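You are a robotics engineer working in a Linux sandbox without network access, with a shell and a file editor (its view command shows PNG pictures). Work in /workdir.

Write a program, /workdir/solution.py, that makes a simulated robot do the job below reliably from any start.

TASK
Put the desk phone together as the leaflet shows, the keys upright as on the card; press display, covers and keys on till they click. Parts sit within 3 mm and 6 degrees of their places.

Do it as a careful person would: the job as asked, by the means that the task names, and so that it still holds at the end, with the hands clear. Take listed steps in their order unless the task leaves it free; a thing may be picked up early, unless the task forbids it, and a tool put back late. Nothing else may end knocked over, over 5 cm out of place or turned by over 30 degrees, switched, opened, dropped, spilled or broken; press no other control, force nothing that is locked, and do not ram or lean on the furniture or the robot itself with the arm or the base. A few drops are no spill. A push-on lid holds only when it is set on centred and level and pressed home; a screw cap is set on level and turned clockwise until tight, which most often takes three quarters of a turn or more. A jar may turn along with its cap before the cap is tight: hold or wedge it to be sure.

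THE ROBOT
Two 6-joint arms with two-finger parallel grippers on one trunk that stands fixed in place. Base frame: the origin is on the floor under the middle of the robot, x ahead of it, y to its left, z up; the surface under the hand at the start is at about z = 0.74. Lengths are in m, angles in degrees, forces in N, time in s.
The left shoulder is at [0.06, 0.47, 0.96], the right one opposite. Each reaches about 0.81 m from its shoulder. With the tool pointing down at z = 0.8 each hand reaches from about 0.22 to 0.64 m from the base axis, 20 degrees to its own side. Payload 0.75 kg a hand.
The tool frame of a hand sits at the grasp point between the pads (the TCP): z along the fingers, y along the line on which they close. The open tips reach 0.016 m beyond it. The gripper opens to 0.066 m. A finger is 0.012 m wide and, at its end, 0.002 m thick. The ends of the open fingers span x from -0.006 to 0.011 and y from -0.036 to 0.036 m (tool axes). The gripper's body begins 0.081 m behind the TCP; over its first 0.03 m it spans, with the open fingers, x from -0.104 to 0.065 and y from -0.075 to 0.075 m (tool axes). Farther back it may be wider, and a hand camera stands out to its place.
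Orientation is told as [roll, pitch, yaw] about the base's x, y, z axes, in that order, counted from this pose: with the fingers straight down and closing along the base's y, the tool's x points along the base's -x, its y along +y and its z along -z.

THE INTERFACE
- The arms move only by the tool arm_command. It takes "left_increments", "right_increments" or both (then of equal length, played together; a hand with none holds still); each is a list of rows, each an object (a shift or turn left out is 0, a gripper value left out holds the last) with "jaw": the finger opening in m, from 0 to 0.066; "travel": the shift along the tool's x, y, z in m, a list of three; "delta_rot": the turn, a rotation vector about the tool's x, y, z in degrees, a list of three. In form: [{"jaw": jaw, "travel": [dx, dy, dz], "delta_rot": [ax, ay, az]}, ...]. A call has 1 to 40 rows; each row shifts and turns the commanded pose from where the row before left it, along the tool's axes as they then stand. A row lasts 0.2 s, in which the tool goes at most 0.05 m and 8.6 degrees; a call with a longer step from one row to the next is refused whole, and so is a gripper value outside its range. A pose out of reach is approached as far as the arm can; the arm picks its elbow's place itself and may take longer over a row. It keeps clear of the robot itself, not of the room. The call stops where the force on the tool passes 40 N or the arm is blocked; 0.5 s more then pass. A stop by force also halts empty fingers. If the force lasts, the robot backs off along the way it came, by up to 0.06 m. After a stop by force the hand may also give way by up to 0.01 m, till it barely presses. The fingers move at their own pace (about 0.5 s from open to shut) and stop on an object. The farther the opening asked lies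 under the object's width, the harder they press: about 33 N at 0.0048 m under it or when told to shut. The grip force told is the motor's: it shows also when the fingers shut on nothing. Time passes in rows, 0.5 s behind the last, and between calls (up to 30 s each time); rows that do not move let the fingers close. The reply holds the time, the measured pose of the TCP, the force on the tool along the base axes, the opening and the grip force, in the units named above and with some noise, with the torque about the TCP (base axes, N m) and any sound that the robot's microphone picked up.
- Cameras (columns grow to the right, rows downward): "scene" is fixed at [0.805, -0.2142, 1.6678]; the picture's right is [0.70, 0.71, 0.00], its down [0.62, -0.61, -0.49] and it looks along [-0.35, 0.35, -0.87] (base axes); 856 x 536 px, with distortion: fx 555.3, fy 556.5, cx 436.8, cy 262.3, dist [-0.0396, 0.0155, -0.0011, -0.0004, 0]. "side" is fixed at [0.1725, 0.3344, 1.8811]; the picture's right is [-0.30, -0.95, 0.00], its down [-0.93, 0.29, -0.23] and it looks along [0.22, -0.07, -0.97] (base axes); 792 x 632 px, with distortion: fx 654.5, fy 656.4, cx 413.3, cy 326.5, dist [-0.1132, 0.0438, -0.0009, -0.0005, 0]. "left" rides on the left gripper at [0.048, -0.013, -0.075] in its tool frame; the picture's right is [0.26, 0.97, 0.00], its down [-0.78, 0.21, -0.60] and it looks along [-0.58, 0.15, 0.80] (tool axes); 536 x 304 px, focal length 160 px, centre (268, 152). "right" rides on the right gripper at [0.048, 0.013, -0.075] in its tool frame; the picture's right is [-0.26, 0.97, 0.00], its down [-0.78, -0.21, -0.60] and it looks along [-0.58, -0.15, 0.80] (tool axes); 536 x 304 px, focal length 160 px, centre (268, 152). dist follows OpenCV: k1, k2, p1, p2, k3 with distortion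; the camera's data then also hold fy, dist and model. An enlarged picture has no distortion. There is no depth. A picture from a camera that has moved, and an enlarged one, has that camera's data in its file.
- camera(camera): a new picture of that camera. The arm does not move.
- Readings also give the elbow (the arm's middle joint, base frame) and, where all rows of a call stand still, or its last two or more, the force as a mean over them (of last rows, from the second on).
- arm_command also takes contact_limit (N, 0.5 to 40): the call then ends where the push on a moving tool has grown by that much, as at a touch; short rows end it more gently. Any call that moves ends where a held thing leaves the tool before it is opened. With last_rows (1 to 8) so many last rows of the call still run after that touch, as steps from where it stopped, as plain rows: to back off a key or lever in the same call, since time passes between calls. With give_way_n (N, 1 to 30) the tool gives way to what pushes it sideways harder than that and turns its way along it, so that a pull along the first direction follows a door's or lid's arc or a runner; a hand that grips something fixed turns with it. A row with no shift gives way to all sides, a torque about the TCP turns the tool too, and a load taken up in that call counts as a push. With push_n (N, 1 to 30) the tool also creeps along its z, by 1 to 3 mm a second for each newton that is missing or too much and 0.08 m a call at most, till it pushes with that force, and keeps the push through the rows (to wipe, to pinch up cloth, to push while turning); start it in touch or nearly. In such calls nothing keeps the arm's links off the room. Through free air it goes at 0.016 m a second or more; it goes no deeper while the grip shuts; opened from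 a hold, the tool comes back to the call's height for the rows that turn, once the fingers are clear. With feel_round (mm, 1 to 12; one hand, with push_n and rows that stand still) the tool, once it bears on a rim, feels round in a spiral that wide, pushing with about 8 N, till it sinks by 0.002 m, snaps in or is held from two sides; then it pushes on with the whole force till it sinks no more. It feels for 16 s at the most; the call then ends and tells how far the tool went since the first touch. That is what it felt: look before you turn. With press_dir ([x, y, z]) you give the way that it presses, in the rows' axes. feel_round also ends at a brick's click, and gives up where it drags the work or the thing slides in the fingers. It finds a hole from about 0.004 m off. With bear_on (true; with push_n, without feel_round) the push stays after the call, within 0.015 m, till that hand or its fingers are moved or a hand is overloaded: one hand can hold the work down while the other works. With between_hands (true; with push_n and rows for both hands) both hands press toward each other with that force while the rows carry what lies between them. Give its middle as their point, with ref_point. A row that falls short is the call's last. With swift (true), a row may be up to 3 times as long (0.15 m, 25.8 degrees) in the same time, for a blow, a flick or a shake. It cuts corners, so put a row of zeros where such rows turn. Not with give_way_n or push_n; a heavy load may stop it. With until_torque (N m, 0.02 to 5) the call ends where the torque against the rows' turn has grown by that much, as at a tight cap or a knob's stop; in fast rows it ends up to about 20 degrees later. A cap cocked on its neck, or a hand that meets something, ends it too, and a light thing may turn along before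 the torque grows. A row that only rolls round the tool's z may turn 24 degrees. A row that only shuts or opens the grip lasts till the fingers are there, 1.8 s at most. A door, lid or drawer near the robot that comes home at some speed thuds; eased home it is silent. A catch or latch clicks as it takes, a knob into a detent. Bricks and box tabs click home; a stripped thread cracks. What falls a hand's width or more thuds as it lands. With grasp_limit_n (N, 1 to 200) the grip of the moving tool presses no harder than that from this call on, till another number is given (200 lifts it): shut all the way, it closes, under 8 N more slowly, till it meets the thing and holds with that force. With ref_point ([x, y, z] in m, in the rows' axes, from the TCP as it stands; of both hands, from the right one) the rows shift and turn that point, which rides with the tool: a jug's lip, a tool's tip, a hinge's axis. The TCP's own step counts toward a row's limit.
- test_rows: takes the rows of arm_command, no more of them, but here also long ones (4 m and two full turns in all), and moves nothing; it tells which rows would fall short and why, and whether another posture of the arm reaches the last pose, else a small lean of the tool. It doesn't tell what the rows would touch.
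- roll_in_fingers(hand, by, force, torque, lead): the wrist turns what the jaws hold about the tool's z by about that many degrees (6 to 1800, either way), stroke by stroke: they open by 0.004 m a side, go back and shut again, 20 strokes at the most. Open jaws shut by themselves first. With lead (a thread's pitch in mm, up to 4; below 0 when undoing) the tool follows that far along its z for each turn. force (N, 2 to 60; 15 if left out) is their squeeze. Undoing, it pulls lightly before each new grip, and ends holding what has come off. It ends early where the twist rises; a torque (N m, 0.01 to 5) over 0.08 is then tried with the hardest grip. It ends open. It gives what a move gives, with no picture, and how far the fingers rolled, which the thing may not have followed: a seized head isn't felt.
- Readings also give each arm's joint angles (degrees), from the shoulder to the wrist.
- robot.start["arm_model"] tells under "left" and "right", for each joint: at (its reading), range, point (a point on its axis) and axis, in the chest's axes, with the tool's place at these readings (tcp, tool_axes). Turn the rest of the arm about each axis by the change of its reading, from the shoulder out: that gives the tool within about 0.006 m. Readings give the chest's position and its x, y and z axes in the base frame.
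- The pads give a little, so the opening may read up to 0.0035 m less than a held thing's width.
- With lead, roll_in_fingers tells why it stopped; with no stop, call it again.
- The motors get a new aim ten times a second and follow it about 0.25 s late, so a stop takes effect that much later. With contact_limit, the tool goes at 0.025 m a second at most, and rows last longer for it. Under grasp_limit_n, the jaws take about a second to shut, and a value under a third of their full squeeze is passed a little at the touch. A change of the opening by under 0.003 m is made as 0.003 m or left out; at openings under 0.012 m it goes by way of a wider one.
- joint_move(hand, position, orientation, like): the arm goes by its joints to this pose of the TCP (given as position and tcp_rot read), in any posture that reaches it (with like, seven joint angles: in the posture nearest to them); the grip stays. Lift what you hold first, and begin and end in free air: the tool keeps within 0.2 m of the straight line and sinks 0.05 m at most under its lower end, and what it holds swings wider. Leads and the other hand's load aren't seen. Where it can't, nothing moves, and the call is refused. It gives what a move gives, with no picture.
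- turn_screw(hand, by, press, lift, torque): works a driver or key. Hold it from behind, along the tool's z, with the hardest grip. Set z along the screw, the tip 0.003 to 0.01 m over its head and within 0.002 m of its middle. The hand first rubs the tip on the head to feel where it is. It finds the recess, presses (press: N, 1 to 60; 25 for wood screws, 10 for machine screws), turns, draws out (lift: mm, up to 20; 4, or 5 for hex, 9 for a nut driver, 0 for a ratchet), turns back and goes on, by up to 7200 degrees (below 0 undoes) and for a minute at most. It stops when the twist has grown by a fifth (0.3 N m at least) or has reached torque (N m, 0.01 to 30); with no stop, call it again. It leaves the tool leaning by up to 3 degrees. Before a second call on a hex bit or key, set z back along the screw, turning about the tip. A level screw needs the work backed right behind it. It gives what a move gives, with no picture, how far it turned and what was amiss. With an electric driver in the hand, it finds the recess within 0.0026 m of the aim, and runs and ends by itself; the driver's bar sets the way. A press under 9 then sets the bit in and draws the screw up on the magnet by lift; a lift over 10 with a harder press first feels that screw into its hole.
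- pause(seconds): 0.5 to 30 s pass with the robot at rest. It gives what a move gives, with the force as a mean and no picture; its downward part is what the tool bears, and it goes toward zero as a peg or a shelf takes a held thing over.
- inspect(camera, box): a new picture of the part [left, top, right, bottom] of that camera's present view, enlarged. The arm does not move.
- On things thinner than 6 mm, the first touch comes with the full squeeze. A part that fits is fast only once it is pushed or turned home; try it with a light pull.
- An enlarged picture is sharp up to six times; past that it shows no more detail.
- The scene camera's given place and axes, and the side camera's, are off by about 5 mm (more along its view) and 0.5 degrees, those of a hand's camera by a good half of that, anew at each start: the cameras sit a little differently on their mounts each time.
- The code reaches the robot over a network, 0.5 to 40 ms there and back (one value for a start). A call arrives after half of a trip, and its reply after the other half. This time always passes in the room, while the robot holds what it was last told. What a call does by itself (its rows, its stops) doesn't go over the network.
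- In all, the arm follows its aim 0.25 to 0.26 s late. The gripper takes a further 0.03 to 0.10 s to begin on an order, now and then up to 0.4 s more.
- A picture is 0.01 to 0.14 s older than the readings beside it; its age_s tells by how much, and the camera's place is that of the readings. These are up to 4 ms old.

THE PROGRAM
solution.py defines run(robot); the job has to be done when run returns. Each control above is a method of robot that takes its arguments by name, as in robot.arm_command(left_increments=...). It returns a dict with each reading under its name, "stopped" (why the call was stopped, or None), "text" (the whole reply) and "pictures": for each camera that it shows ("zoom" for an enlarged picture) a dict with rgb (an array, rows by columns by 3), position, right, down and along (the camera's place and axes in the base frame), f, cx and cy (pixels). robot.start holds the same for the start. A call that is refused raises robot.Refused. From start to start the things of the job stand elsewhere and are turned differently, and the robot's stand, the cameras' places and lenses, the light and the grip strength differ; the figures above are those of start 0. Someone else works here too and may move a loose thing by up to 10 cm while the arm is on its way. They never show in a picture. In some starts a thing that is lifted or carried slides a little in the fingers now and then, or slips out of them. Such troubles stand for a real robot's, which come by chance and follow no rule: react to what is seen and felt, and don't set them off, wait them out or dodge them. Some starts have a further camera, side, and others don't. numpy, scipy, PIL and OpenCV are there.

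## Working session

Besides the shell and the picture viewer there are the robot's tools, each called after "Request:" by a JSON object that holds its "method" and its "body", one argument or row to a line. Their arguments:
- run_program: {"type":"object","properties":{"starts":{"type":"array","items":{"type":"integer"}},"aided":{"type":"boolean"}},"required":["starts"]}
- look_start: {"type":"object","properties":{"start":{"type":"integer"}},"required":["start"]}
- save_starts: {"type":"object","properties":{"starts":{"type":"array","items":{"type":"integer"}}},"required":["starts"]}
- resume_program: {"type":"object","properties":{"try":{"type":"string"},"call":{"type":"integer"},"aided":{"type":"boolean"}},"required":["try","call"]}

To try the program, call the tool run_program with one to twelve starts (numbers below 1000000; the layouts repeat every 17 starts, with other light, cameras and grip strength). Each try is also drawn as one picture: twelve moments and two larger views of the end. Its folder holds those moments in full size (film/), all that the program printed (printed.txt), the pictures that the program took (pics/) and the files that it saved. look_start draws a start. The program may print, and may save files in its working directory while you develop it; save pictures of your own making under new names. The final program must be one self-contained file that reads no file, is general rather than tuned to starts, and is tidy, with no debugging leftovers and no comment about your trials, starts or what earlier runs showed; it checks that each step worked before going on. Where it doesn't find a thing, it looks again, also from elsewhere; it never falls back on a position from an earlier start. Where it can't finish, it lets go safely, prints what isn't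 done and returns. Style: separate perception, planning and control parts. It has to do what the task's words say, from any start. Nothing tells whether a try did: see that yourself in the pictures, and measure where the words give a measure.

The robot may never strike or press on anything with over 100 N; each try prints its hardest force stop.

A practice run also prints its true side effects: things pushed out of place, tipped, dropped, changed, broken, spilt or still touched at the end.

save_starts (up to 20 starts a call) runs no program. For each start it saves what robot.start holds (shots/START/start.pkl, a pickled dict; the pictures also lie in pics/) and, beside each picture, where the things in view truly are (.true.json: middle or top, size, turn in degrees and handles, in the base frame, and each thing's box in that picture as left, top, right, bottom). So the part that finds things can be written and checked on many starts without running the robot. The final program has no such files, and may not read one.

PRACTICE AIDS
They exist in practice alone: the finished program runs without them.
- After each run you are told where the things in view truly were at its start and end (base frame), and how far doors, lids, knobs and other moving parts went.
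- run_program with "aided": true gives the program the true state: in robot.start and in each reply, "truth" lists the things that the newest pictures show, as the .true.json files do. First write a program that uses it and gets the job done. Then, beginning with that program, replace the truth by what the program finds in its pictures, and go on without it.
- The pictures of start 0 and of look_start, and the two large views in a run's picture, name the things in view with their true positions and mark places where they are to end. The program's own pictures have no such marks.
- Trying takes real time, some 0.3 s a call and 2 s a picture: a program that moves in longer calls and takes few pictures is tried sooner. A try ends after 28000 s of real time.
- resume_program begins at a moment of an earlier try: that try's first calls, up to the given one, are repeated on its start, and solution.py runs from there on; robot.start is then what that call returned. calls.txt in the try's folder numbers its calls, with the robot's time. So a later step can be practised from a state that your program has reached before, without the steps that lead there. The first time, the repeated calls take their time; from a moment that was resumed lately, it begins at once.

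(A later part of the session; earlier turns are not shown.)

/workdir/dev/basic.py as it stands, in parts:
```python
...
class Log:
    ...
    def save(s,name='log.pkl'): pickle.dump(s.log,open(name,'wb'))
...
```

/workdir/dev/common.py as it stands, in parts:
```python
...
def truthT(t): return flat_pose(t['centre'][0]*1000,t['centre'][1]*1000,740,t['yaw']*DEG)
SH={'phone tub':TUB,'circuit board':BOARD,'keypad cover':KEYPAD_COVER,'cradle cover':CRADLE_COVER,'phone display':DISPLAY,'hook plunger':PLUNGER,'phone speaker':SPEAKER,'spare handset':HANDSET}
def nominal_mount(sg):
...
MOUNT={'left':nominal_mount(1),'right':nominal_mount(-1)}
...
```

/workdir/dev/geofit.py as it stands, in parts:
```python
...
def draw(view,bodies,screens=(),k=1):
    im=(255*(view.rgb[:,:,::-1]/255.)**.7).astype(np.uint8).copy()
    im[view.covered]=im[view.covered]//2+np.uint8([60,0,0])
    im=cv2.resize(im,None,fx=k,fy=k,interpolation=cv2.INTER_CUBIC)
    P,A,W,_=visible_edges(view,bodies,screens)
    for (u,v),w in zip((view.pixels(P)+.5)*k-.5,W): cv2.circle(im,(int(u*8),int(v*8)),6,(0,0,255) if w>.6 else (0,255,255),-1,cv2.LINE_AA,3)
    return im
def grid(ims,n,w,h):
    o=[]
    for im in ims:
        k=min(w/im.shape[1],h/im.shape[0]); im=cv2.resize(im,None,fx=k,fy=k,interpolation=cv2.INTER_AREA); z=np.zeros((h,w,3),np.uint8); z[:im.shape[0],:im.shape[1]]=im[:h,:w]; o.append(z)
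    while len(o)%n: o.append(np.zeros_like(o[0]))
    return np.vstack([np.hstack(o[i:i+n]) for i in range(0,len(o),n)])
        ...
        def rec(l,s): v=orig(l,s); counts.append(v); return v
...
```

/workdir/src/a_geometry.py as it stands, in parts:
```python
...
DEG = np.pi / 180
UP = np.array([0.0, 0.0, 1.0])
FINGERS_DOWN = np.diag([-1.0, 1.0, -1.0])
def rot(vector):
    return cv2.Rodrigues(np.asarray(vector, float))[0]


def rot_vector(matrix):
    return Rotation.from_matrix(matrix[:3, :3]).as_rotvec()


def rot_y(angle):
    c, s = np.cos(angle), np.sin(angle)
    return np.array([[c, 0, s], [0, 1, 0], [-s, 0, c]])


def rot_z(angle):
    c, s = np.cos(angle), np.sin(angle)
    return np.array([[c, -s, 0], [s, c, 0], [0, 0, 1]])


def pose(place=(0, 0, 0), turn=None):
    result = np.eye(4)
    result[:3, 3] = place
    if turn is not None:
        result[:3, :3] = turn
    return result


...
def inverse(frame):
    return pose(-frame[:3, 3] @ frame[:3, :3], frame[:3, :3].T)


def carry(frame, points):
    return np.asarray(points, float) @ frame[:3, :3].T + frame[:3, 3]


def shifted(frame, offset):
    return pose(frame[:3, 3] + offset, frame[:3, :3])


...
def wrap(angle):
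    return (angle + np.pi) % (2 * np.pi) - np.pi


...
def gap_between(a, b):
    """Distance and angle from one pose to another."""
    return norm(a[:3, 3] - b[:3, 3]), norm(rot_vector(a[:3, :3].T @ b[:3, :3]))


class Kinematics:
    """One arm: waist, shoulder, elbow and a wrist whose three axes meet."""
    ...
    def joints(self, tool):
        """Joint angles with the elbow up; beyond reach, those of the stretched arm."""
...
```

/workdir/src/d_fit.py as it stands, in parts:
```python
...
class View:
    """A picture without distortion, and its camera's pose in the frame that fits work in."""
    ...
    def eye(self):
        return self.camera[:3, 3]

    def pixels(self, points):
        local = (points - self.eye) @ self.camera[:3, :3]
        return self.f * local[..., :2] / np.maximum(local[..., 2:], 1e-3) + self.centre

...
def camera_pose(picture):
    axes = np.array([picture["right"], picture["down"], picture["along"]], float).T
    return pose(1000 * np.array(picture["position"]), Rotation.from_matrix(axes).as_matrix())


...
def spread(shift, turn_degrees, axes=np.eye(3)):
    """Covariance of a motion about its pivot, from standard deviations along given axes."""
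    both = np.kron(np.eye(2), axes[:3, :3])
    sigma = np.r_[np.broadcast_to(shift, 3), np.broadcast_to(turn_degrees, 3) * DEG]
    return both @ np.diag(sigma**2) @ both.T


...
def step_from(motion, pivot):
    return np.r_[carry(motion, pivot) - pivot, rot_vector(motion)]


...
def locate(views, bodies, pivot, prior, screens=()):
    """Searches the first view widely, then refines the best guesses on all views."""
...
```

```bash
cd /workdir; cat >> dev/common.py <<'E'
FP={'xn': 8.82, 't': 1.49, 'zt': 15.57, 'zf': 14.8, 'sn': 19.29, 'sm': 19.28, 'so': 45.62, 'xf': -0.74, 'sf': 36.07, 'y0': 0.08, 'si': 10.15, 'yf': -0.26}
def hulls(gap):
    out=[]
    for sg in (1,-1):
        def pts(rows): return np.array([(x,sg*(gap/2+t),z) for x,z,t0,t1 in rows for t in (t0,t1)])
        out.append(pts([(8.9,15.6,0,1.5),(-0.8,14.9,-0.2,1.5),(19.5,-39,5.5,26.5),(-25.5,-53,6.6,28),(-23,-60,7,28),(20,-60,7,28)]))
        out.append(pts([(20+8.7*np.cos(k),-51+8.7*np.sin(k),6,27.5) for k in np.linspace(0,2*np.pi,12,False)]))
        out.append(pts([(20.5,-59,7,29),(-22,-59,7,29),(-22,-85,7,36),(17,-80,7,36)]))
    return out
def mask(v,tool,gap,grow=1.0):
    m=np.zeros(v.rgb.shape[:2],np.uint8)
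    for h in hulls(gap):
        px=np.clip(v.pixels(carry(tool,h)),-20000,20000); cv2.fillConvexPoly(m,cv2.convexHull(px.round().astype(np.int32)),1)
    k=int(3+2*round(v.f/250*grow)); v.covered=cv2.dilate(m,np.ones((k,k),np.uint8))>0
def toolT(r,side): return pose(1000*np.array(r[side+'_position']),Rotation.from_euler('xyz',r[side+'_tcp_rot'],degrees=True).as_matrix()@FINGERS_DOWN)
E
cat > dev/err1.py <<'E'
from common import *
M=pickle.load(open('dev/mounts.pkl','rb'))
K=Kinematics((60,470,960)); out={}
for s in (13,2,8,4):
    S=pickle.load(open(f'runs/005_start{s}/shots.pkl','rb'))
    th={x[0]:x[4] for x in S if x[4]}
    d=pickle.load(open(f'shots/{s}/start.pkl','rb')); 
    ims=[]; res=[]
    for x in S:
        if x[1]!='left' or x[0] not in SH or max(x[4]['size'])<.1: continue
        tool=camera_pose(x[3])@inverse(MOUNT['left'])
        v=View(x[3],tool@M[s,'left']); mask(v,tool,66)
        B=[(SH[x[0]],truthT(x[4]))]; t=time.time()
        f=locate([v],B,tool[:3,3],spread(7,3))
        true=inverse(f.motion)@tool
        q=K.joints(tool); q2=K.joints(true)
        print(s,x[0][:8],'%.2f'%f.support,int(f.samples),'dp',true[:3,3]-tool[:3,3],'dr',rot_vector(true[:3,:3]@tool[:3,:3].T)/DEG,'q',(q/DEG).round(),'dq',wrap(q2-q)/DEG,'%.2f'%(time.time()-t)) if s in (13,2) else None
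        ims.append(draw(v,[(B[0][0],f.motion@B[0][1])])); res.append((x[0],tool,true,f,x[2]))
    out[s]=res
    cv2.imwrite(f'view/e{s}.jpg',grid(ims,4,402,228))
pickle.dump({s:[(a,b,c,f.support,f.information,r) for a,b,c,f,r in v] for s,v in out.items()},open('dev/err1.pkl','wb'))
E
python3 dev/err1.py
```

```text
13 circuit  0.84 418 dp [ 1.67  0.43 -0.88] dr [ 0.12 -0.58  1.73] q [ 10.  26. 110.  -0.  45.  10.] dq [ 0.01  0.07  0.12  0.01 -0.8  -1.72] 0.31
13 circuit  0.84 479 dp [ 1.8   0.62 -0.99] dr [ 0.15 -0.35  1.71] q [ 10.  26. 110.  -0.  45. -40.] dq [-0.    0.22 -0.09  0.12 -0.51 -1.8 ] 0.22
13 circuit  0.84 445 dp [ 1.32  0.77 -0.81] dr [ 0.22 -0.4   1.67] q [ 10.  26. 110.  -0.  45. -90.] dq [-0.    0.1   0.05  0.23 -0.59 -1.83] 0.22
13 circuit  0.84 409 dp [ 1.74  0.2  -0.89] dr [ 0.15 -0.55  1.78] q [ 10.  26. 109.  -1.  45.  10.] dq [-0.05  0.09  0.1   0.08 -0.77 -1.89] 0.17
13 circuit  0.83 436 dp [ 0.96  0.02 -0.6 ] dr [-0.04 -0.58  1.83] q [ 10.  26. 109.  -1.  45.  70.] dq [ 0.05 -0.06  0.27 -0.19 -0.78 -1.64] 0.22
13 circuit  0.83 429 dp [ 0.75  0.33 -0.56] dr [-0.11 -0.36  1.63] q [ 10.  26. 109.  -1.  45. 130.] dq [ 0.13  0.02  0.12 -0.24 -0.49 -1.33] 0.21
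13 circuit  0.83 426 dp [ 1.06 -0.01 -0.76] dr [-0.04 -0.53  1.83] q [ 10.  26. 109.  -0.  45.  70.] dq [ 0.03 -0.    0.22 -0.17 -0.74 -1.66] 0.23
13 circuit  0.82 353 dp [ 1.57 -0.21 -1.25] dr [ 0.06 -1.02  1.6 ] q [ -2.  27. 111.  28.  46. -22.] dq [-0.08  0.22  0.02  0.42 -0.55 -2.29] 0.22
13 circuit  0.84 455 dp [ 1.4   0.64 -1.07] dr [ 0.22 -0.    1.7 ] q [ 20.  30. 106. -24.  54.  36.] dq [ 0.02  0.03  0.17 -0.26 -0.79 -1.36] 0.22
13 circuit  0.82 347 dp [ 1.36  0.72 -0.64] dr [-0.47 -0.58  1.59] q [ 13.  19. 128. -31.  11.  41.] dq [ 0.01  0.23  0.15 -2.36 -0.91  0.73] 0.21
13 circuit  0.84 473 dp [ 1.22 -0.34 -0.77] dr [ 0.31 -0.65  1.79] q [ 10.  17. 106.  -0.  57.  10.] dq [-0.21 -0.13  0.35  0.25 -0.92 -2.13] 0.22
13 cradle c 0.79 327 dp [1.25 2.45 0.09] dr [-0.74  0.1   1.82] q [37. 34. 94. -1. 53. 37.] dq [ 0.44  0.62 -1.08 -0.66  0.97 -0.99] 0.20
13 cradle c 0.85 304 dp [ 0.26  1.17 -0.32] dr [ 0.03 -0.2   1.87] q [37. 34. 94. -1. 53. 97.] dq [ 0.16  0.07 -0.04 -0.14 -0.23 -1.62] 0.20
13 cradle c 0.83 305 dp [ 1.04  1.66 -0.3 ] dr [ 0.41 -0.2   1.96] q [ 37.  34.  94.  -1.  53. -23.] dq [-0.    0.09 -0.08  0.26 -0.43 -2.12] 0.20
13 keypad c 0.79 303 dp [ 1.74  1.13 -0.41] dr [ 0.01 -0.33  1.52] q [ 11.  48.  66.  -0.  66. -49.] dq [ 0.11  0.18 -0.24 -0.06 -0.27 -1.39] 0.20
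13 keypad c 0.81 335 dp [ 1.61  0.06 -1.17] dr [ 0.28 -0.59  1.44] q [11. 49. 65. -1. 66. 11.] dq [-0.09 -0.03  0.29  0.18 -0.91 -1.59] 0.18
13 keypad c 0.85 375 dp [ 1.17  0.26 -0.81] dr [ 0.03 -0.49  1.45] q [11. 49. 65. -0. 67. 71.] dq [ 0.03 -0.03  0.23 -0.07 -0.69 -1.39] 0.19
13 phone tu 0.74 529 dp [-4.04 -0.37  2.82] dr [ 0.18 -2.35  1.87] q [-19.  45.  75.   0.  62. 100.] dq [-0.6  -2.13  3.24  1.09 -3.23 -3.05] 0.22
13 phone tu 0.73 537 dp [-4.86 -1.43  1.22] dr [ 0.45 -2.67  1.88] q [-19.  45.  75.   0.  62.  41.] dq [-0.92 -2.16  3.64  1.54 -3.8  -3.62] 0.25
13 phone tu 0.74 524 dp [-2.01 -3.3   1.47] dr [ 1.54 -1.25  1.64] q [-19.  44.  75.   0.  62. -19.] dq [-1.23 -0.63  0.84  2.08 -0.8  -3.9 ] 0.25
13 phone tu 0.75 503 dp [-2.02 -2.31  2.01] dr [ 0.63 -1.4   1.65] q [-19.  44.  75.   0.  62. -79.] dq [-0.78 -1.02  1.41  1.19 -1.46 -3.04] 0.24
13 phone tu 0.75 522 dp [-0.34 -1.63  0.81] dr [ 1.15 -0.31  1.59] q [ -19.   44.   75.    0.   62. -129.] dq [-0.68  0.03 -0.22  1.28  0.31 -2.89] 0.25
13 phone tu 0.73 473 dp [-2.86 -2.89  2.38] dr [-0.03 -0.83  1.04] q [-23.  35.  96.  21.  29. -40.] dq [-0.87 -0.61  0.78  2.38 -0.24 -3.9 ] 0.24
13 phone tu 0.76 599 dp [-3.72 -4.93  3.4 ] dr [ 1.4  -1.47  1.59] q [-19.  39.  71.   0.  71. -20.] dq [-1.49 -1.11  1.19  1.96 -0.9  -3.75] 0.20
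2 circuit  0.83 467 dp [-1.43  0.56  0.57] dr [-1.5   1.42 -3.31] q [-14.  22. 115.  -1.  42. -13.] dq [ 1.14  0.28 -0.54 -2.51  1.47  6.25] 0.22
2 circuit  0.82 476 dp [-1.1   1.09  0.68] dr [-1.63  1.59 -3.46] q [-14.  23. 115.  -1.  42. -62.] dq [ 1.34  0.38 -0.73 -2.73  1.75  6.76] 0.22
2 circuit  0.83 449 dp [-1.51  1.45  0.9 ] dr [-1.87  1.62 -3.46] q [ -13.   23.  114.   -1.   42. -113.] dq [ 1.52  0.29 -0.63 -3.04  1.76  7.14] 0.25
2 circuit  0.83 448 dp [-1.27  0.75  0.33] dr [-1.47  1.34 -3.35] q [-13.  23. 114.  -1.  43. -13.] dq [ 1.14  0.31 -0.53 -2.45  1.4   6.24] 0.20
2 circuit  0.81 433 dp [-1.86  1.2   0.78] dr [-1.91  1.19 -3.29] q [-13.  23. 114.  -2.  42.  47.] dq [ 1.44  0.05 -0.22 -3.04  1.17  6.92] 0.15
2 circuit  0.81 432 dp [-2.34  0.7   0.7 ] dr [-1.97  1.3  -3.39] q [-14.  23. 114.  -1.  42. 107.] dq [ 1.39  0.05 -0.21 -3.18  1.23  7.07] 0.15
2 circuit  0.81 439 dp [-1.76  1.12  0.69] dr [-1.91  1.24 -3.29] q [-14.  23. 114.  -1.  42.  47.] dq [ 1.43  0.09 -0.27 -3.05  1.17  6.93] 0.15
2 circuit  0.81 419 dp [-3.55  2.55 -0.58] dr [-0.87  3.58 -2.71] q [-25.  27. 110.  22.  53. -40.] dq [ 1.15  0.34 -0.62 -2.49  1.48  6.38] 0.12
2 circuit  0.82 433 dp [ 2.72 -0.68  3.08] dr [-2.04 -1.32 -3.32] q [ -2.  24. 117. -31.  43.  22.] dq [ 1.09  0.28 -0.59 -2.33  1.45  6.14] 0.16
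2 circuit  0.80 345 dp [-0.35  8.17 -2.02] dr [ 1.94  0.94 -2.21] q [-18.  16. 132.  39.  11. -55.] dq [ 1.32  0.28 -0.18 -2.34  0.76  6.3 ] 0.13
2 circuit  0.83 521 dp [-1.91 -1.01  0.63] dr [-1.75  1.42 -3.74] q [-14.  13. 110.  -1.  56. -13.] dq [ 0.99  0.31 -0.5  -2.36  1.34  6.  ] 0.16
2 cradle c 0.76 300 dp [-3.31 -2.39  1.13] dr [-1.1  -2.2  -3.89] q [14. 40. 83. -1. 56. 14.] dq [ 0.54 -1.62  2.7  -2.1  -2.76  5.72] 0.15
2 cradle c 0.84 291 dp [ 0.3  -1.81  0.42] dr [-1.86  0.92 -3.81] q [14. 41. 82. -1. 57. 74.] dq [ 0.43  0.77 -1.42 -1.7   2.16  5.1 ] 0.13
2 cradle c 0.80 319 dp [0.35 0.06 0.99] dr [-3.33  0.75 -3.79] q [ 14.  41.  82.  -1.  57. -46.] dq [ 1.3   0.97 -1.84 -3.36  2.73  6.78] 0.13
2 keypad c 0.76 382 dp [-1.77  0.39 -0.34] dr [-2.12  1.16 -3.91] q [ -9.  46.  70.  -1.  64. -69.] dq [ 0.93  0.33 -0.46 -2.47  1.16  5.88] 0.14
2 keypad c 0.81 324 dp [-1.24  0.38 -0.09] dr [-2.2   1.34 -4.14] q [-9. 46. 69. -1. 64. -9.] dq [ 0.97  0.52 -0.85 -2.55  1.54  6.16] 0.12
2 keypad c 0.79 386 dp [-1.9  -0.24 -0.08] dr [-2.06  1.2  -4.23] q [-9. 47. 69. -1. 64. 51.] dq [ 0.82  0.33 -0.52 -2.39  1.26  6.04] 0.12
2 phone tu 0.74 527 dp [-6.14  1.88  6.85] dr [-1.56  0.34 -5.06] q [-34.  54.  54.  -1.  71.  86.] dq [ 0.38 -2.16  2.67 -1.65 -0.95  6.01] 0.18
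2 phone tu 0.74 548 dp [-8.06  1.07  4.87] dr [-1.08 -0.17 -4.88] q [-34.  55.  54.  -0.  71.  26.] dq [-0.08 -2.43  3.55 -0.9  -1.82  5.12] 0.19
2 phone tu 0.73 531 dp [-4.84 -1.04  5.  ] dr [-0.03  1.47 -5.27] q [-34.  55.  54.  -0.  71. -34.] dq [-0.08 -0.13 -0.74 -0.84  2.15  5.42] 0.20
2 phone tu 0.74 528 dp [-3.39 -2.12  2.64] dr [ 0.81  2.2  -5.08] q [-34.  55.  54.  -0.  71. -94.] dq [-0.22  1.27 -2.88 -0.47  3.93  4.97] 0.19
2 phone tu 0.74 555 dp [-4.39 -1.49  6.7 ] dr [-0.67  1.23 -5.32] q [ -34.   55.   54.   -0.   71. -144.] dq [ 0.06 -0.54 -0.31 -1.27  1.59  5.75] 0.17
2 phone tu 0.71 481 dp [-3.68  4.73  1.73] dr [ 2.26  1.97 -3.92] q [-40.  45.  78.  24.  41. -57.] dq [ 0.44 -0.43 -0.16 -2.23  1.94  6.76] 0.22
2 phone tu 0.75 645 dp [-8.61 -3.03  6.25] dr [ 0.18  0.81 -5.41] q [-34.  50.  50.  -0.  79. -34.] dq [-0.68 -0.89  0.39 -0.32  1.3   4.78] 0.18
```

View /workdir/view/e13.jpg

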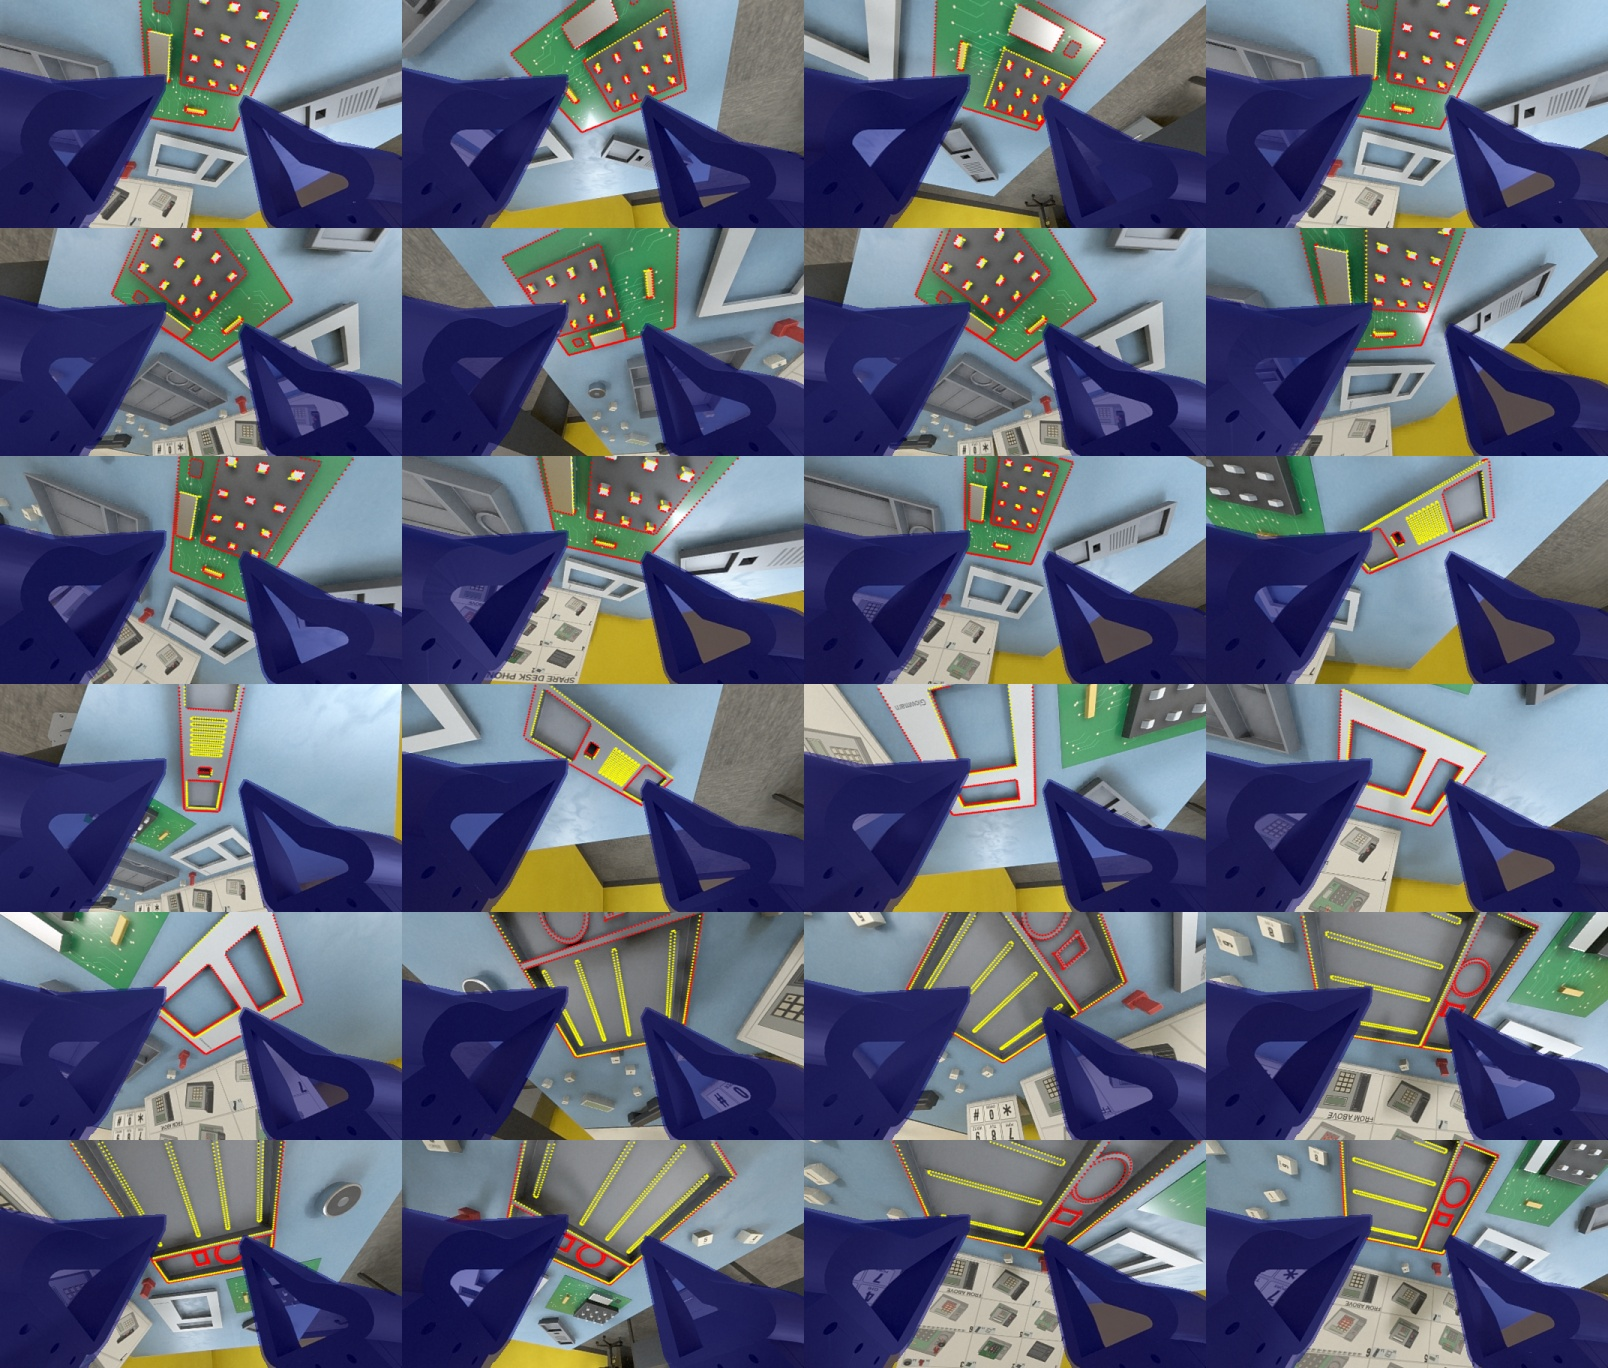

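```bash
cd /workdir; cat > dev/err2.py <<'E'
from common import *
from scipy.optimize import least_squares
D=pickle.load(open('dev/err1.pkl','rb')); M=pickle.load(open('dev/mounts.pkl','rb'))
K=Kinematics((60,470,960))
def grav(q):
    a=q[1]; b=q[1]+q[2]; T=K.tool(q); hz=T[:3,2]; r=np.array([np.cos(q[0]),np.sin(q[0]),0])
    ax=rot_z(q[0])@rot_y(b)@rot_z(q[3]); h=hz@r
    tw=np.cross(hz,-UP)
    return np.array([0,(.6*np.sin(a)+.35*np.sin(b)+.1*h),(.35*np.sin(b)+.1*h),.1*tw@ax[:,2],.1*tw@ax[:,1],0])
for s,obs in D.items():
  obs=[o for o in obs if o[0] in('circuit board','keypad cover','cradle cover')]
  names=sorted({o[0] for o in obs})
  S=[x for x in pickle.load(open(f'runs/005_start{s}/shots.pkl','rb')) if x[4]]; th={x[0]:truthT(x[4]) for x in S}
  for useg in(0,1):
    def res(x,show=False):
        r=[x[:6]/(4*DEG),x[6:9]/.4,x[9:12]/(.2*DEG),x[12:15]/1.,x[15:16]/(1*DEG*useg+1e-6),(x[16:].reshape(-1,3)/[.3,.3,.3*DEG]).ravel()]
        for n,tool,true,sup,info,rd in obs:
            t2=toolT(rd,'left'); q=K.joints(t2); T=shifted(K.tool(q+x[:6]+x[15]*grav(q)),x[12:15])@pose(x[6:9],rot(x[9:12]))
            o=x[16+3*names.index(n):][:3]; O=pose(th[n][:3,3]+[o[0],o[1],0],rot_z(o[2])@th[n][:3,:3])
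            pred=th[n]@inverse(O)@T
            e=step_from(pred@inverse(true),true[:3,3]); C=np.linalg.inv(info)+spread(.3,.1)
            r.append(np.linalg.solve(np.linalg.cholesky(C),e))
            if show: print('   ',n[:8],e[:3],e[3:]/DEG,'sd',np.sqrt(np.diag(np.linalg.inv(info)))[:3])
        return np.concatenate(r)
    x=least_squares(res,np.zeros(16+3*len(names)),x_scale='jac',loss='soft_l1').x
    print(s,'dq',x[:6]/DEG,'mount',x[6:9],x[9:12]/DEG,'base',x[12:15],'g',x[15]/DEG,'rms',res(x).std().round(2))
  if s in(2,4): res(x,True)
E
python3 dev/err2.py
```

```text
13 dq [ 0.07 -0.02 -0.15 -0.05 -0.17 -1.62] mount [-0.23 -0.17  0.29] [-0.06 -0.13 -0.  ] base [-1.32 -0.64 -0.7 ] g 7.171908863813168e-09 rms 0.43
13 dq [ 0.07 -0.12 -0.13 -0.05 -0.17 -1.62] mount [-0.24 -0.16  0.29] [-0.06 -0.12 -0.  ] base [-1.19 -0.6  -0.91] g 0.07246360124345409 rms 0.42
2 dq [ 0.72  0.16 -0.15 -2.72  1.17  5.92] mount [-0.1  -0.01 -0.14] [-0.14 -0.04  0.01] base [2.71 2.04 0.65] g 2.1579113826619057e-08 rms 0.81
2 dq [ 0.73 -0.12 -0.04 -2.73  1.14  5.95] mount [-0.12 -0.01 -0.13] [-0.14 -0.03  0.01] base [3.29 1.98 0.23] g 0.19752532697109432 rms 0.81
    circuit  [-0.03  0.   -0.06] [ 0.04 -0.01 -0.03] sd [0.39 0.45 0.29]
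    circuit  [-0.13 -0.11 -0.16] [ 0.09 -0.1   0.05] sd [0.4  0.48 0.3 ]
    circuit  [-0.06 -0.37  0.1 ] [ 0.26 -0.04  0.08] sd [0.48 0.5  0.29]
    circuit  [-0.15 -0.01  0.11] [ 0.   -0.02  0.  ] sd [0.38 0.45 0.29]
    circuit  [ 0.08 -0.5   0.03] [ 0.34  0.06 -0.12] sd [0.38 0.44 0.28]
    circuit  [ 0.05 -0.32  0.09] [ 0.24 -0.    0.01] sd [0.42 0.42 0.28]
    circuit  [-0.02 -0.65 -0.11] [ 0.37  0.03 -0.12] sd [0.38 0.44 0.28]
    circuit  [-0.33 -0.07 -0.02] [-0.11 -0.12 -0.05] sd [0.37 0.49 0.3 ]
    circuit  [ 0.15  0.06 -0.06] [0.01 0.12 0.14] sd [0.36 0.41 0.27]
    circuit  [0.4  0.07 0.5 ] [0.06 0.16 0.07] sd [0.33 0.35 0.27]
    circuit  [ 0.08  0.16 -0.25] [-0.13  0.01 -0.14] sd [1.05 1.25 0.51]
    cradle c [ 2.96  1.35 -0.68] [-1.21  2.6   0.05] sd [0.74 2.6  0.79]
    cradle c [-0.88  0.92 -0.17] [-0.64 -0.61  0.02] sd [0.73 1.46 0.44]
    cradle c [-0.6  -1.13 -0.49] [ 0.91 -0.29 -0.04] sd [0.74 1.48 0.57]
    keypad c [0.64 0.39 0.65] [-0.1   0.38 -0.2 ] sd [0.78 0.84 0.62]
    keypad c [-0.18 -0.12  0.33] [-0.02 -0.    0.06] sd [0.57 1.03 0.52]
    keypad c [0.12 0.47 0.43] [-0.19  0.04  0.11] sd [0.71 0.66 0.58]
8 dq [-0.86  0.27 -0.55  2.17  1.62 -0.77] mount [-0.22 -0.22  0.25] [-0.11 -0.04 -0.  ] base [ 2.45 -0.58 -0.76] g 7.142597129444405e-09 rms 1.28
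8 dq [-0.86  0.17 -0.51  2.17  1.61 -0.77] mount [-0.22 -0.21  0.25] [-0.11 -0.03 -0.  ] base [ 2.62 -0.6  -0.96] g 0.06620086195559229 rms 1.28
4 dq [ 0.54  0.25 -0.52 -1.49  0.34 -0.7 ] mount [-0.08 -0.17  0.2 ] [-0.03 -0.19 -0.  ] base [-1.19  0.05 -0.55] g 2.1376791772912584e-08 rms 1.12
4 dq [ 0.54  0.01 -0.45 -1.49  0.34 -0.7 ] mount [-0.1  -0.16  0.19] [-0.02 -0.17 -0.  ] base [-0.86  0.15 -0.99] g 0.17634703070835625 rms 1.11
    circuit  [-0.29 -0.06 -0.  ] [0.09 0.05 0.01] sd [0.4  0.47 0.29]
    circuit  [ 0.08 -0.15 -0.01] [0.13 0.03 0.05] sd [0.43 0.5  0.28]
    circuit  [ 0.13 -0.28  0.12] [0.28 0.11 0.12] sd [0.52 0.54 0.31]
    circuit  [-0.02 -0.08  0.1 ] [-0.02 -0.03 -0.01] sd [0.39 0.46 0.28]
    circuit  [ 0.13 -0.37 -0.1 ] [ 0.14  0.01 -0.1 ] sd [0.38 0.46 0.28]
    circuit  [0.03 0.11 0.15] [ 0.13 -0.01  0.08] sd [0.44 0.43 0.29]
    circuit  [ 0.13 -0.31  0.01] [ 0.27  0.06 -0.1 ] sd [0.37 0.45 0.28]
    circuit  [-0.04  0.04  0.37] [-0.17 -0.14 -0.06] sd [0.36 0.45 0.28]
    circuit  [ 0.06  0.05 -0.01] [ 0.06 -0.03 -0.04] sd [0.35 0.43 0.26]
    circuit  [0.33 0.21 0.03] [0.   0.21 0.05] sd [0.32 0.35 0.26]
    circuit  [-0.   -0.04 -0.1 ] [ 0.    0.09 -0.06] sd [1.06 1.23 0.5 ]
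    cradle c [-2.1   4.33 -3.  ] [-3.02 -2.14 -0.49] sd [1.53 0.74 0.41]
    cradle c [-0.08  0.12  0.14] [-0.05  0.06  0.07] sd [1.75 0.66 0.52]
    cradle c [-0.61  3.47 -2.75] [-2.59 -0.43  0.1 ] sd [2.61 0.81 0.74]
    keypad c [ 0.46 -0.4   0.13] [ 0.19  0.22 -0.06] sd [0.86 0.84 0.61]
    keypad c [-0.03 -0.12  0.26] [-0.    0.03  0.05] sd [0.57 1.05 0.46]
    keypad c [0.26 0.17 0.31] [-0.12  0.04  0.05] sd [0.7  0.72 0.56]
```

```bash
cd /workdir; sed -i "s/t2=toolT(rd,'left')/t2=tool/; s/if s in(2,4): res(x,True)/print('reading-camera',np.mean([toolT(o[5],'left')[:3,3]-o[1][:3,3] for o in obs],0),np.std([toolT(o[5],'left')[:3,3]-o[1][:3,3] for o in obs],0),np.mean([rot_vector(toolT(o[5],'left')[:3,:3].T@o[1][:3,:3]) for o in obs],0)\/DEG,np.std([rot_vector(toolT(o[5],'left')[:3,:3].T@o[1][:3,:3]) for o in obs],0)\/DEG)/; s/,'cradle cover')\]/)]/" dev/err2.py; python3 dev/err2.py; python3 - <<'E'
import pickle
S=pickle.load(open('/workdir/runs/005_start2/shots.pkl','rb'))
x=S[20]; print({k:v for k,v in x[3].items() if k!='rgb'}); print(x[2])
E
sed -n 1,200p dev/geofit.py | cut -c1-260
```

```text
13 dq [ 0.04 -0.02 -0.09 -0.01 -0.25 -1.57] mount [-0.32 -0.26  0.17] [-0.04 -0.15 -0.  ] base [-0.13  0.04 -1.14] g 2.481710321518276e-09 rms 0.34
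13 dq [ 0.04 -0.06 -0.08 -0.01 -0.25 -1.57] mount [-0.32 -0.26  0.17] [-0.04 -0.15 -0.  ] base [-0.07  0.05 -1.22] g 0.024440518797798363 rms 0.34
reading-camera [ 1.08  0.65 -0.47] [0.18 0.22 0.12] [ 0.    0.01 -0.1 ] [0.04 0.03 0.03]
2 dq [ 0.83  0.25 -0.19 -2.66  1.16  6.08] mount [-0.32 -0.13 -0.28] [-0.09 -0.04  0.01] base [1.56 1.53 0.78] g 1.2589785967211034e-08 rms 0.59
2 dq [ 0.84  0.01 -0.07 -2.67  1.13  6.1 ] mount [-0.34 -0.13 -0.29] [-0.09 -0.03  0.01] base [2.15 1.34 0.42] g 0.1540987575790028 rms 0.59
reading-camera [-0.71  0.15 -0.14] [0.26 0.21 0.2 ] [ 0.01 -0.03 -0.06] [0.05 0.04 0.03]
8 dq [-0.73  0.25 -0.49  2.11  1.5  -0.64] mount [-0.41 -0.2   0.27] [-0.08  0.   -0.  ] base [ 1.51 -0.5  -1.1 ] g -1.3246675568137514e-08 rms 0.42
8 dq [-0.73  0.48 -0.6   2.11  1.52 -0.64] mount [-0.39 -0.19  0.27] [-0.07 -0.01 -0.  ] base [ 1.   -0.4  -0.66] g -0.140494890474215 rms 0.41
reading-camera [-0.53  0.66 -0.34] [0.18 0.15 0.13] [-0.07  0.02  0.04] [0.06 0.06 0.02]
4 dq [ 0.61  0.22 -0.46 -1.53  0.28 -0.64] mount [-0.12 -0.36  0.11] [ 0.01 -0.19 -0.  ] base [-2.07 -0.35 -0.97] g 2.6175512073328998e-08 rms 0.46
4 dq [ 0.63 -0.25 -0.23 -1.52  0.23 -0.64] mount [-0.16 -0.35  0.03] [ 0.02 -0.16 -0.  ] base [-0.91 -0.37 -1.7 ] g 0.2980092313880825 rms 0.42
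reading-camera [-1.   -0.22 -0.33] [0.24 0.2  0.09] [-0.01  0.05 -0.09] [0.06 0.05 0.02]
{'position': array([0.3392, 0.4275, 0.8961]), 'right': array([ 0.7043,  0.7098, -0.0121]), 'down': array([ 0.5687, -0.5539,  0.6081]), 'along': array([ 0.425 , -0.4352, -0.7938]), 'f': 159.9, 'cx': 268.0, 'cy': 152.0, 'age_s': 0.027}
{'stopped': None, 'time_s': 32.9, 'left_position': [0.3738, 0.3914, 0.8219], 'left_tcp_rot': [-0.5, -0.9, -59.7], 'left_contact_force': [-0.8, -0.2, 1.5], 'left_mean force': [-0.87, -0.02, 1.41], 'left_torque': [0.04, 0.09, 0.04], 'left_finger_gap': 0.0659, 'left_finger_force': 0.0, 'left_joint angles': [13.5, 11.7, 0.0, 125.6, 1.4, 42.5, -47.3], 'left_elbow': [0.176, 0.4421, 1.2418], 'right_position': [0.2997, -0.3974, 0.9971], 'right_tcp_rot': [0.3, 0.7, -0.1], 'right_contact_force': [2.7, 1.4, -0.3], 'right_mean force': [1.67, 0.81, -1.34], 'right_torque': [0.01, -0.03, 0.01], 'right_finger_gap': 0.0658, 'right_finger_force': 0.1, 'right_joint angles': [16.4, -18.7, 0.0, 121.5, 0.6, 77.8, 16.4], 'right_elbow': [0.0218, -0.4809, 1.2629], "left joints allow a turn about the tool's z of": [120.0, -220.0], 'chest position': [0.0001, 0.0002, 0.96], 'chest axes': [[1.0, 0.0, 0.0], [0.0, 1.0, 0.0], [0.0, 0.0, 1.0]]}
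import sys; sys.path[:0]=['/workdir/dev']
exec(''.join(open('/workdir/src/'+f).read() for f in('a_geometry.py','b_shapes.py','d_fit.py')))
import pickle, glob
np.set_printoptions(precision=2,suppress=True,linewidth=220)
def tub(P):
    return Shape([box((210,180),(P['z0'],24),soft=P['r'],foot=.5,hollows=(box((P['lx1']-(-105+P['wall']),180-2*P['wall']),(P['floor'],25),((P['lx1']-105+P['wall'])/2,0),soft=P['r']),box((105-P['wall']-P['rx0'],180-2*P['wall']),(P['floor'],25),((105-P['wall']+P
      *[box((P['ribl'],P['ribw']),(P['floor'],P['ribz']),(P['ribx'],P['rib%d'%i]),foot=.5) for i in range(4)],
      cylinder(P['ro'],(P['floor'],P['rz']),(P['cx'],P['ry']),foot=.5,hollows=(cylinder(P['ri'],(0,20),(P['cx'],P['ry']),foot=.5),)),
      box((P['fox'],P['foy']),(P['floor'],P['fz']),(P['cx'],P['fy']),foot=.5,hollows=(box((P['fix'],P['fiy']),(0,20),(P['cx'],P['fy']),foot=.5),))])
def board(P):
    return Shape([box((145,173),(0,P['t']),foot=.3),box((P['bw'],P['bl']),(P['t'],P['bz']),(P['bx'],P['by']),soft=P['br'],foot=.5),
      *[box((P['sw'],P['sl']),(P['bz'],P['sz']),(P['sx']+P['px']*i,P['sy']+P['py']*j),soft=P['sr'],foot=.5) for i in(-1,0,1) for j in(-1.5,-.5,.5,1.5)],
      box((P['hw'],P['hl']),(P['t'],P['hz']),(P['hx'],P['hy']),soft=P['hr'],foot=.5),box((P['cw'],P['cl']),(P['t'],P['cz']),(P['cx'],P['cy']),soft=P['cr'],foot=.5),box((P['iw'],P['iw']),(P['t'],P['iz']),(P['ix'],P['iy']),foot=.5)])
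def kcover(P):
    return Shape([box((152,180),(P['z0'],13),soft=P['r'],foot=.5,hollows=(box((P['dw'],P['dl']),(0,14),(P['dx'],P['dy']),soft=P['r']),box((P['kw'],P['kl']),(0,14),(P['kx'],P['ky']),soft=P['r'])))])
def cradle(P):
    return Shape([box((58,180),(P['z0'],18),soft=P['r'],foot=.5,hollows=(box((P['aw'],P['al']),(P['pz'],19),(0,P['ay']),soft=P['r']),box((P['aw'],P['bl']),(P['pz'],19),(0,P['by']),soft=P['r']),box((P['hw'],P['hl']),(0,19),(0,P['hy']),soft=P['r'])))],
       [box((P['gw'],P['gl']),(18,18),(0,P['gy']-P['gp']*i)) for i in range(8)])
def display(P): return Shape([box((96,P['l']),(0,P['h']),soft=P['r'],foot=.5)],[box((P['gw'],P['gl']),(0,P['gz']))],1.5)
def plunger(P): return Shape([box((22,P['l']),(0,P['h']),soft=P['r'],foot=.5),box((P['sw'],P['sl']),(P['h'],P['sz']),soft=P['sr'],foot=.3)],(),1)
def speaker(P): return Shape([cylinder(38,(0,P['h']),soft=P['r'],foot=.5)],[cylinder(P['d'],(0,P['dz'])),cylinder(P['e'],(0,P['dz']))],1.5)
def key(P): return Shape([box((19,P['l']),(0,P['h']),soft=P['r'],foot=.5)],(),.8)
def handset(P): return Shape([box((P['w'],P['al']),(0,P['h']),(0,82-P['al']/2),soft=P['r'],foot=.5),box((P['w'],P['bl']),(0,P['h']),(0,-82+P['bl']/2),soft=P['r'],foot=.5),box((P['hw'],P['hl']),(P['hz0'],P['hz']),(0,P['hy']),soft=P['hr'],foot=.5)])
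M={'phone tub':(tub,dict(z0=1.5,r=.5,wall=2.5,floor=4,lx1=-49.5,rx0=-44.5,ribl=130,ribw=4,ribz=7,ribx=29,rib0=72,rib1=9.5,rib2=-34.5,rib3=-77.5,ro=46,ri=39.2,rz=9,cx=-76,ry=-30,fox=28,foy=22,fix=23.2,fiy=17.2,fz=9,fy=18)),
 'circuit board':(board,dict(t=1.6,bw=78,bl=92,bz=13.6,bx=-13,by=-31.5,br=.5,sw=7,sl=5,sz=22.6,sx=-13,sy=-31.5,px=26,py=23,sr=.8,hw=30,hl=7,hz=8.6,hx=0,hy=55,hr=.8,cw=22,cl=50,cz=15,cx=51,cy=-10,cr=.5,iw=14,iz=3.6,ix=51,iy=-58)),
 'keypad cover':(kcover,dict(z0=5,r=.8,dw=99,dl=39,dx=0,dy=55,kw=80,kl=94,kx=-12.5,ky=-31.5)),
 'cradle cover':(cradle,dict(z0=5,r=.8,aw=48,al=50,ay=58.5,pz=9,bl=38,by=-63.7,hw=18,hl=12,hy=20,gw=36,gl=2.2,gy=-2,gp=5)),
 'phone display':(display,dict(l=36,h=20,r=.8,gw=84,gl=26,gz=20.1)),'hook plunger':(plunger,dict(l=16,h=12,r=.8,sw=14,sl=8,sz=35,sr=1.2)),
 'phone speaker':(speaker,dict(h=16,r=.8,d=33,dz=16.2,e=10.5)),'keycap':(key,dict(l=16,h=15,r=1)),
 'spare handset':(handset,dict(w=46,al=47,bl=36,h=26,r=3,hw=38,hl=158,hz0=20,hz=36,hy=0,hr=4))}
def slide(view,shape,T,rng=25):
    P,A,W,_=visible_edges(view,[(shape,T)])
    if len(P)<20: return T,0
    t=view.tones(1.5); gx=cv2.Sobel(t,-1,1,0)/8; gy=cv2.Sobel(t,-1,0,1)/8
    S=np.dstack([(gx*gx).sum(2),(gx*gy).sum(2),(gy*gy).sum(2)]); S[view.covered]=0
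    k=np.linspace(0,len(P)-1,min(len(P),300)).astype(int); P,A,W=P[k],A[k],W[k]
    c=carry(T,shape.middle); best=(-1,T)
    mm=norm(c-view.eye)/view.f
    for r,st,yaws in((rng,max(2.5*mm,rng/16),(-4,-2,0,2,4)),(3*mm+rng/16,mm,(-1,0,1))):
      T0=best[1]; D=T0@inverse(T)
      g=np.arange(-r,r+1e-6,st); d=np.array([[a,b,0] for a in g for b in g])
      for y in yaws:
        Q=turned_about(carry(D,c),UP*y*DEG)@D; p=carry(Q,P); px,tg,n=across_edges(view,p,A@Q[:3,:3].T)
        s=sample(S,view.pixels(p[None]+d[:,None])); e=s[...,0]*n[:,0]**2+2*s[...,1]*n[:,0]*n[:,1]+s[...,2]*n[:,1]**2
        sc=(e/(e+.04**2))@W/W.sum(); i=sc.argmax()
        if sc[i]>best[0]: best=(sc[i],shifted(Q@T,d[i]))
    return best[1],best[0]
def fit1(view,shape,T,prior,reaches=(14,8,5,3,3)):
    T0=T.copy()
    for reach in reaches:
        P,A,W,_=visible_edges(view,[(shape,T)])
        if len(P)<20: return T,0
        px,tg,n=across_edges(view,P,A); off,st=steps_across(view,px,tg,n,reach); c=carry(T,shape.middle); J=pixel_slopes(view,P,n,c); x=np.zeros(6)
        e0=np.r_[c-carry(T0,shape.middle),rot_vector(T@inverse(T0))]
        for sg in np.geomspace(reach/2,max(reach/5,.7),6):
            r,w=nearest_step(off,st,J@x,sg); w2=w*W/sg**2/4
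            x+=np.linalg.solve((J.T*w2)@J+np.diag(1/prior**2),J.T@(w2*r)-(x+e0)/prior**2)
        T=shifted(turned_about(c,x[3:])@T,x[:3])
    return T,(w*W).sum()/W.sum()
def draw(view,bodies,screens=(),k=1):
    im=(255*(view.rgb[:,:,::-1]/255.)**.7).astype(np.uint8).copy()
    im[view.covered]=im[view.covered]//2+np.uint8([60,0,0])
    im=cv2.resize(im,None,fx=k,fy=k,interpolation=cv2.INTER_CUBIC)
    P,A,W,_=visible_edges(view,bodies,screens)
    for (u,v),w in zip((view.pixels(P)+.5)*k-.5,W): cv2.circle(im,(int(u*8),int(v*8)),6,(0,0,255) if w>.6 else (0,255,255),-1,cv2.LINE_AA,3)
    return im
def grid(ims,n,w,h):
    o=[]
    for im in ims:
        k=min(w/im.shape[1],h/im.shape[0]); im=cv2.resize(im,None,fx=k,fy=k,interpolation=cv2.INTER_AREA); z=np.zeros((h,w,3),np.uint8); z[:im.shape[0],:im.shape[1]]=im[:h,:w]; o.append(z)
    while len(o)%n: o.append(np.zeros_like(o[0]))
    return np.vstack([np.hstack(o[i:i+n]) for i in range(0,len(o),n)])
def bundle(name,obs,P,fixed=(),its=((6,3),(5,2),(4,1.4),(3,1),(3,.8),(3,.8))):
    import builtins
    mk=M[name][0]; keys=[k for k in P if k not in fixed]; P0=dict(P)
    global spread_over
    for reach,sg in its:
        counts=[]; orig=spread_over
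        def rec(l,s): v=orig(l,s); counts.append(v); return v
        spread_over=rec; sh=mk(P); pert=[]
        for k in keys:
            it=iter(counts); spread_over=lambda l,s:next(it); Q=dict(P); Q[k]+=1e-3; pert.append(mk(Q))
        spread_over=orig
        H=np.eye(len(keys))/2**2; g=np.array([(P0[k]-P[k])/2**2 for k in keys]); back=[]
        for o in obs:
            v,T=o['v'],o['T']; Pt,A,W,idx=visible_edges(v,[(sh,T)]); idx=idx[:,1]
            px,tg,n=across_edges(v,Pt,A); off,st=steps_across(v,px,tg,n,reach); c=carry(T,sh.middle); J=pixel_slopes(v,Pt,n,c)
            e=carry(inverse(T),v.eye); b=sh.edges_from(e)[0][idx]
            G=np.stack([(((q.edges_from(e)[0][idx]-b)@T[:3,:3].T)*J[:,:3]).sum(1)/1e-3 if len(q.points)==len(sh.points) else 0*W for q in pert],1)
            r,w=nearest_step(off,st,0*W,sg); w2=w*W/sg**2/4; o['q']=(w*W).sum()/W.sum(); o['rms']=np.sqrt((w2*r*r).sum()/w2.sum())
            e0=np.r_[c-carry(o['T0'],sh.middle),rot_vector(T@inverse(o['T0']))]
            Hpp=(J.T*w2)@J+np.diag(1/o['prior']**2); Hpg=(J.T*w2)@G; gp=J.T@(w2*r)-e0/o['prior']**2; Hi=np.linalg.inv(Hpp)
            H+=(G.T*w2)@G-Hpg.T@Hi@Hpg; g+=G.T@(w2*r)-Hpg.T@Hi@gp; back.append((Hi,Hpg,gp,c))
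        d=np.linalg.solve(H,g)
        for k,x in zip(keys,d): P[k]+=x
        for k in P:
            if k in('r','sr','br','hr','cr'): P[k]=max(P[k],.02)
        for o,(Hi,Hpg,gp,c) in zip(obs,back):
            x=Hi@(gp-Hpg@d); o['T']=shifted(turned_about(c,x[3:])@o['T'],x[:3])
    sd=np.sqrt(np.diag(np.linalg.inv(H)))
    print(name,len(obs),'views q %.2f rms %.2f'%(np.mean([o['q'] for o in obs]),np.mean([o['rms'] for o in obs])),' '.join(f'{k}={P[k]:.2f}'+(f'(±{s:.1f})' if s>.12 else '') for k,s in zip(keys,sd)))
    return P
def truthT(t): return flat_pose(t['centre'][0]*1000,t['centre'][1]*1000,740,t['yaw']*DEG)
if __name__=='__main__':
    out={}
    for name,(mk,P) in M.items():
        if len(sys.argv)>1 and not any(a in name for a in sys.argv[1:]): continue
        obs=[]; sh=mk(P)
        for s in (13,2,15,8):
            for cam,n,t,z in pickle.load(open(f'runs/004_start{s}/shots.pkl','rb')):
                if name in n:
                    v=View(z); T,sc=slide(v,sh,truthT(t),18); prior=np.array([6,6,6,.01,.01,.02])
                    T2,q=fit1(v,sh,T,prior)
                    if q>.3: obs.append(dict(v=v,T=T2,T0=T,prior=prior))
        P=bundle(name,obs,dict(P)); out[name]=P
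        cv2.imwrite('view/fit_'+name.replace(' ','_')+'.jpg',grid([draw(o['v'],[(mk(P),o['T'])]) for o in obs[:6]],3,640,440),[1,92])
    pickle.dump(out,open('dev/dims.pkl','wb'))
```

```bash
cd /workdir; cat > dev/ctl.py <<'E'
from common import *
from basic import Log
class A:
    def __init__(s,rb,side):
        s.rb,s.side=rb,side; s.K=Kinematics((60,470 if side=='left' else -470,960)); s.C=s.read()
    def read(s): return toolT(s.rb.last,s.side)
    def rows(s,T,step=35,turn=7):
        d,a=gap_between(s.C,T); n=int(max(1,np.ceil(d/step),np.ceil(a/DEG/turn))); rv=rot_vector(s.C[:3,:3].T@T[:3,:3])/n; dp=(T[:3,3]-s.C[:3,3])/n; R=s.C[:3,:3]; rows=[]
        for i in range(n):
            rows.append({'travel':(R.T@dp/1000).tolist(),'delta_rot':(rv/DEG).tolist()}); R=R@rot(rv)
        s.C=T.copy(); return rows
    def go(s,T,step=35,turn=7,hold=0,jaw=None,**k):
        rows=s.rows(T,step,turn)+[{'travel':[0,0,0]}]*hold
        if jaw is not None: rows[0]['jaw']=jaw/1000
        for i in range(0,len(rows),40): out=s.rb.arm_command(**{s.side+'_increments':rows[i:i+40]},**k)
        return out
    def lag(s): return wrap(s.K.joints(s.C)-s.K.joints(s.read()))/DEG
    def show(s,tag=''):
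        L=s.rb.last; print(tag,'t',L['time_s'],'p',s.read()[:3,3].round(1),'c-p',(s.C-s.read())[:3,3].round(1),'lag',s.lag(),'F',L.get(s.side+'_mean force',L[s.side+'_contact_force']),'gap',L[s.side+'_finger_gap'],L['stopped'] or '')
def down(x,y,z,yaw=0): return pose((x,y,z),rot_z(yaw*DEG)@FINGERS_DOWN)
E
cat > solution.py <<'E'
import sys; sys.path.insert(0,'/workdir/dev')
from ctl import *
def run(robot):
    rb=Log(robot); L=A(rb,'left'); R=A(rb,'right')
    R.go(down(300,-400,1000))
    L.go(down(450,250,860),hold=2); L.show('start')
    q=L.K.joints(L.C); rec=[]
    for j in range(6):
        e=np.eye(6)[j]*DEG
        for sg in(1,-1):
            q=q+3*sg*e; L.go(L.K.tool(q),step=8,turn=1.5); rec.append((j,'big',sg,rb.last['time_s'],q.copy(),L.K.joints(L.read())))
            for t in(.5,.5,1,2,4):
                rb.pause(seconds=t); rec.append((j,'wait',sg,rb.last['time_s'],q.copy(),L.K.joints(L.read())))
            st=[.1,.25,.15,.1,.15,.1][j]
            for i in range(10):
                q=q-st*sg*e; L.go(L.K.tool(q)); rec.append((j,'step',-sg,rb.last['time_s'],q.copy(),L.K.joints(L.read())))
    pickle.dump(rec,open('rec.pkl','wb'))
    # contact on bare table
    th={t['name']:t for t in robot.start['truth']}
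    L.go(down(400,780,860),jaw=0); L.go(down(400,780,800),hold=2); L.show('above')
    print(rb.last['text'])
    rb.save()
E
```

```text
(no output)
```

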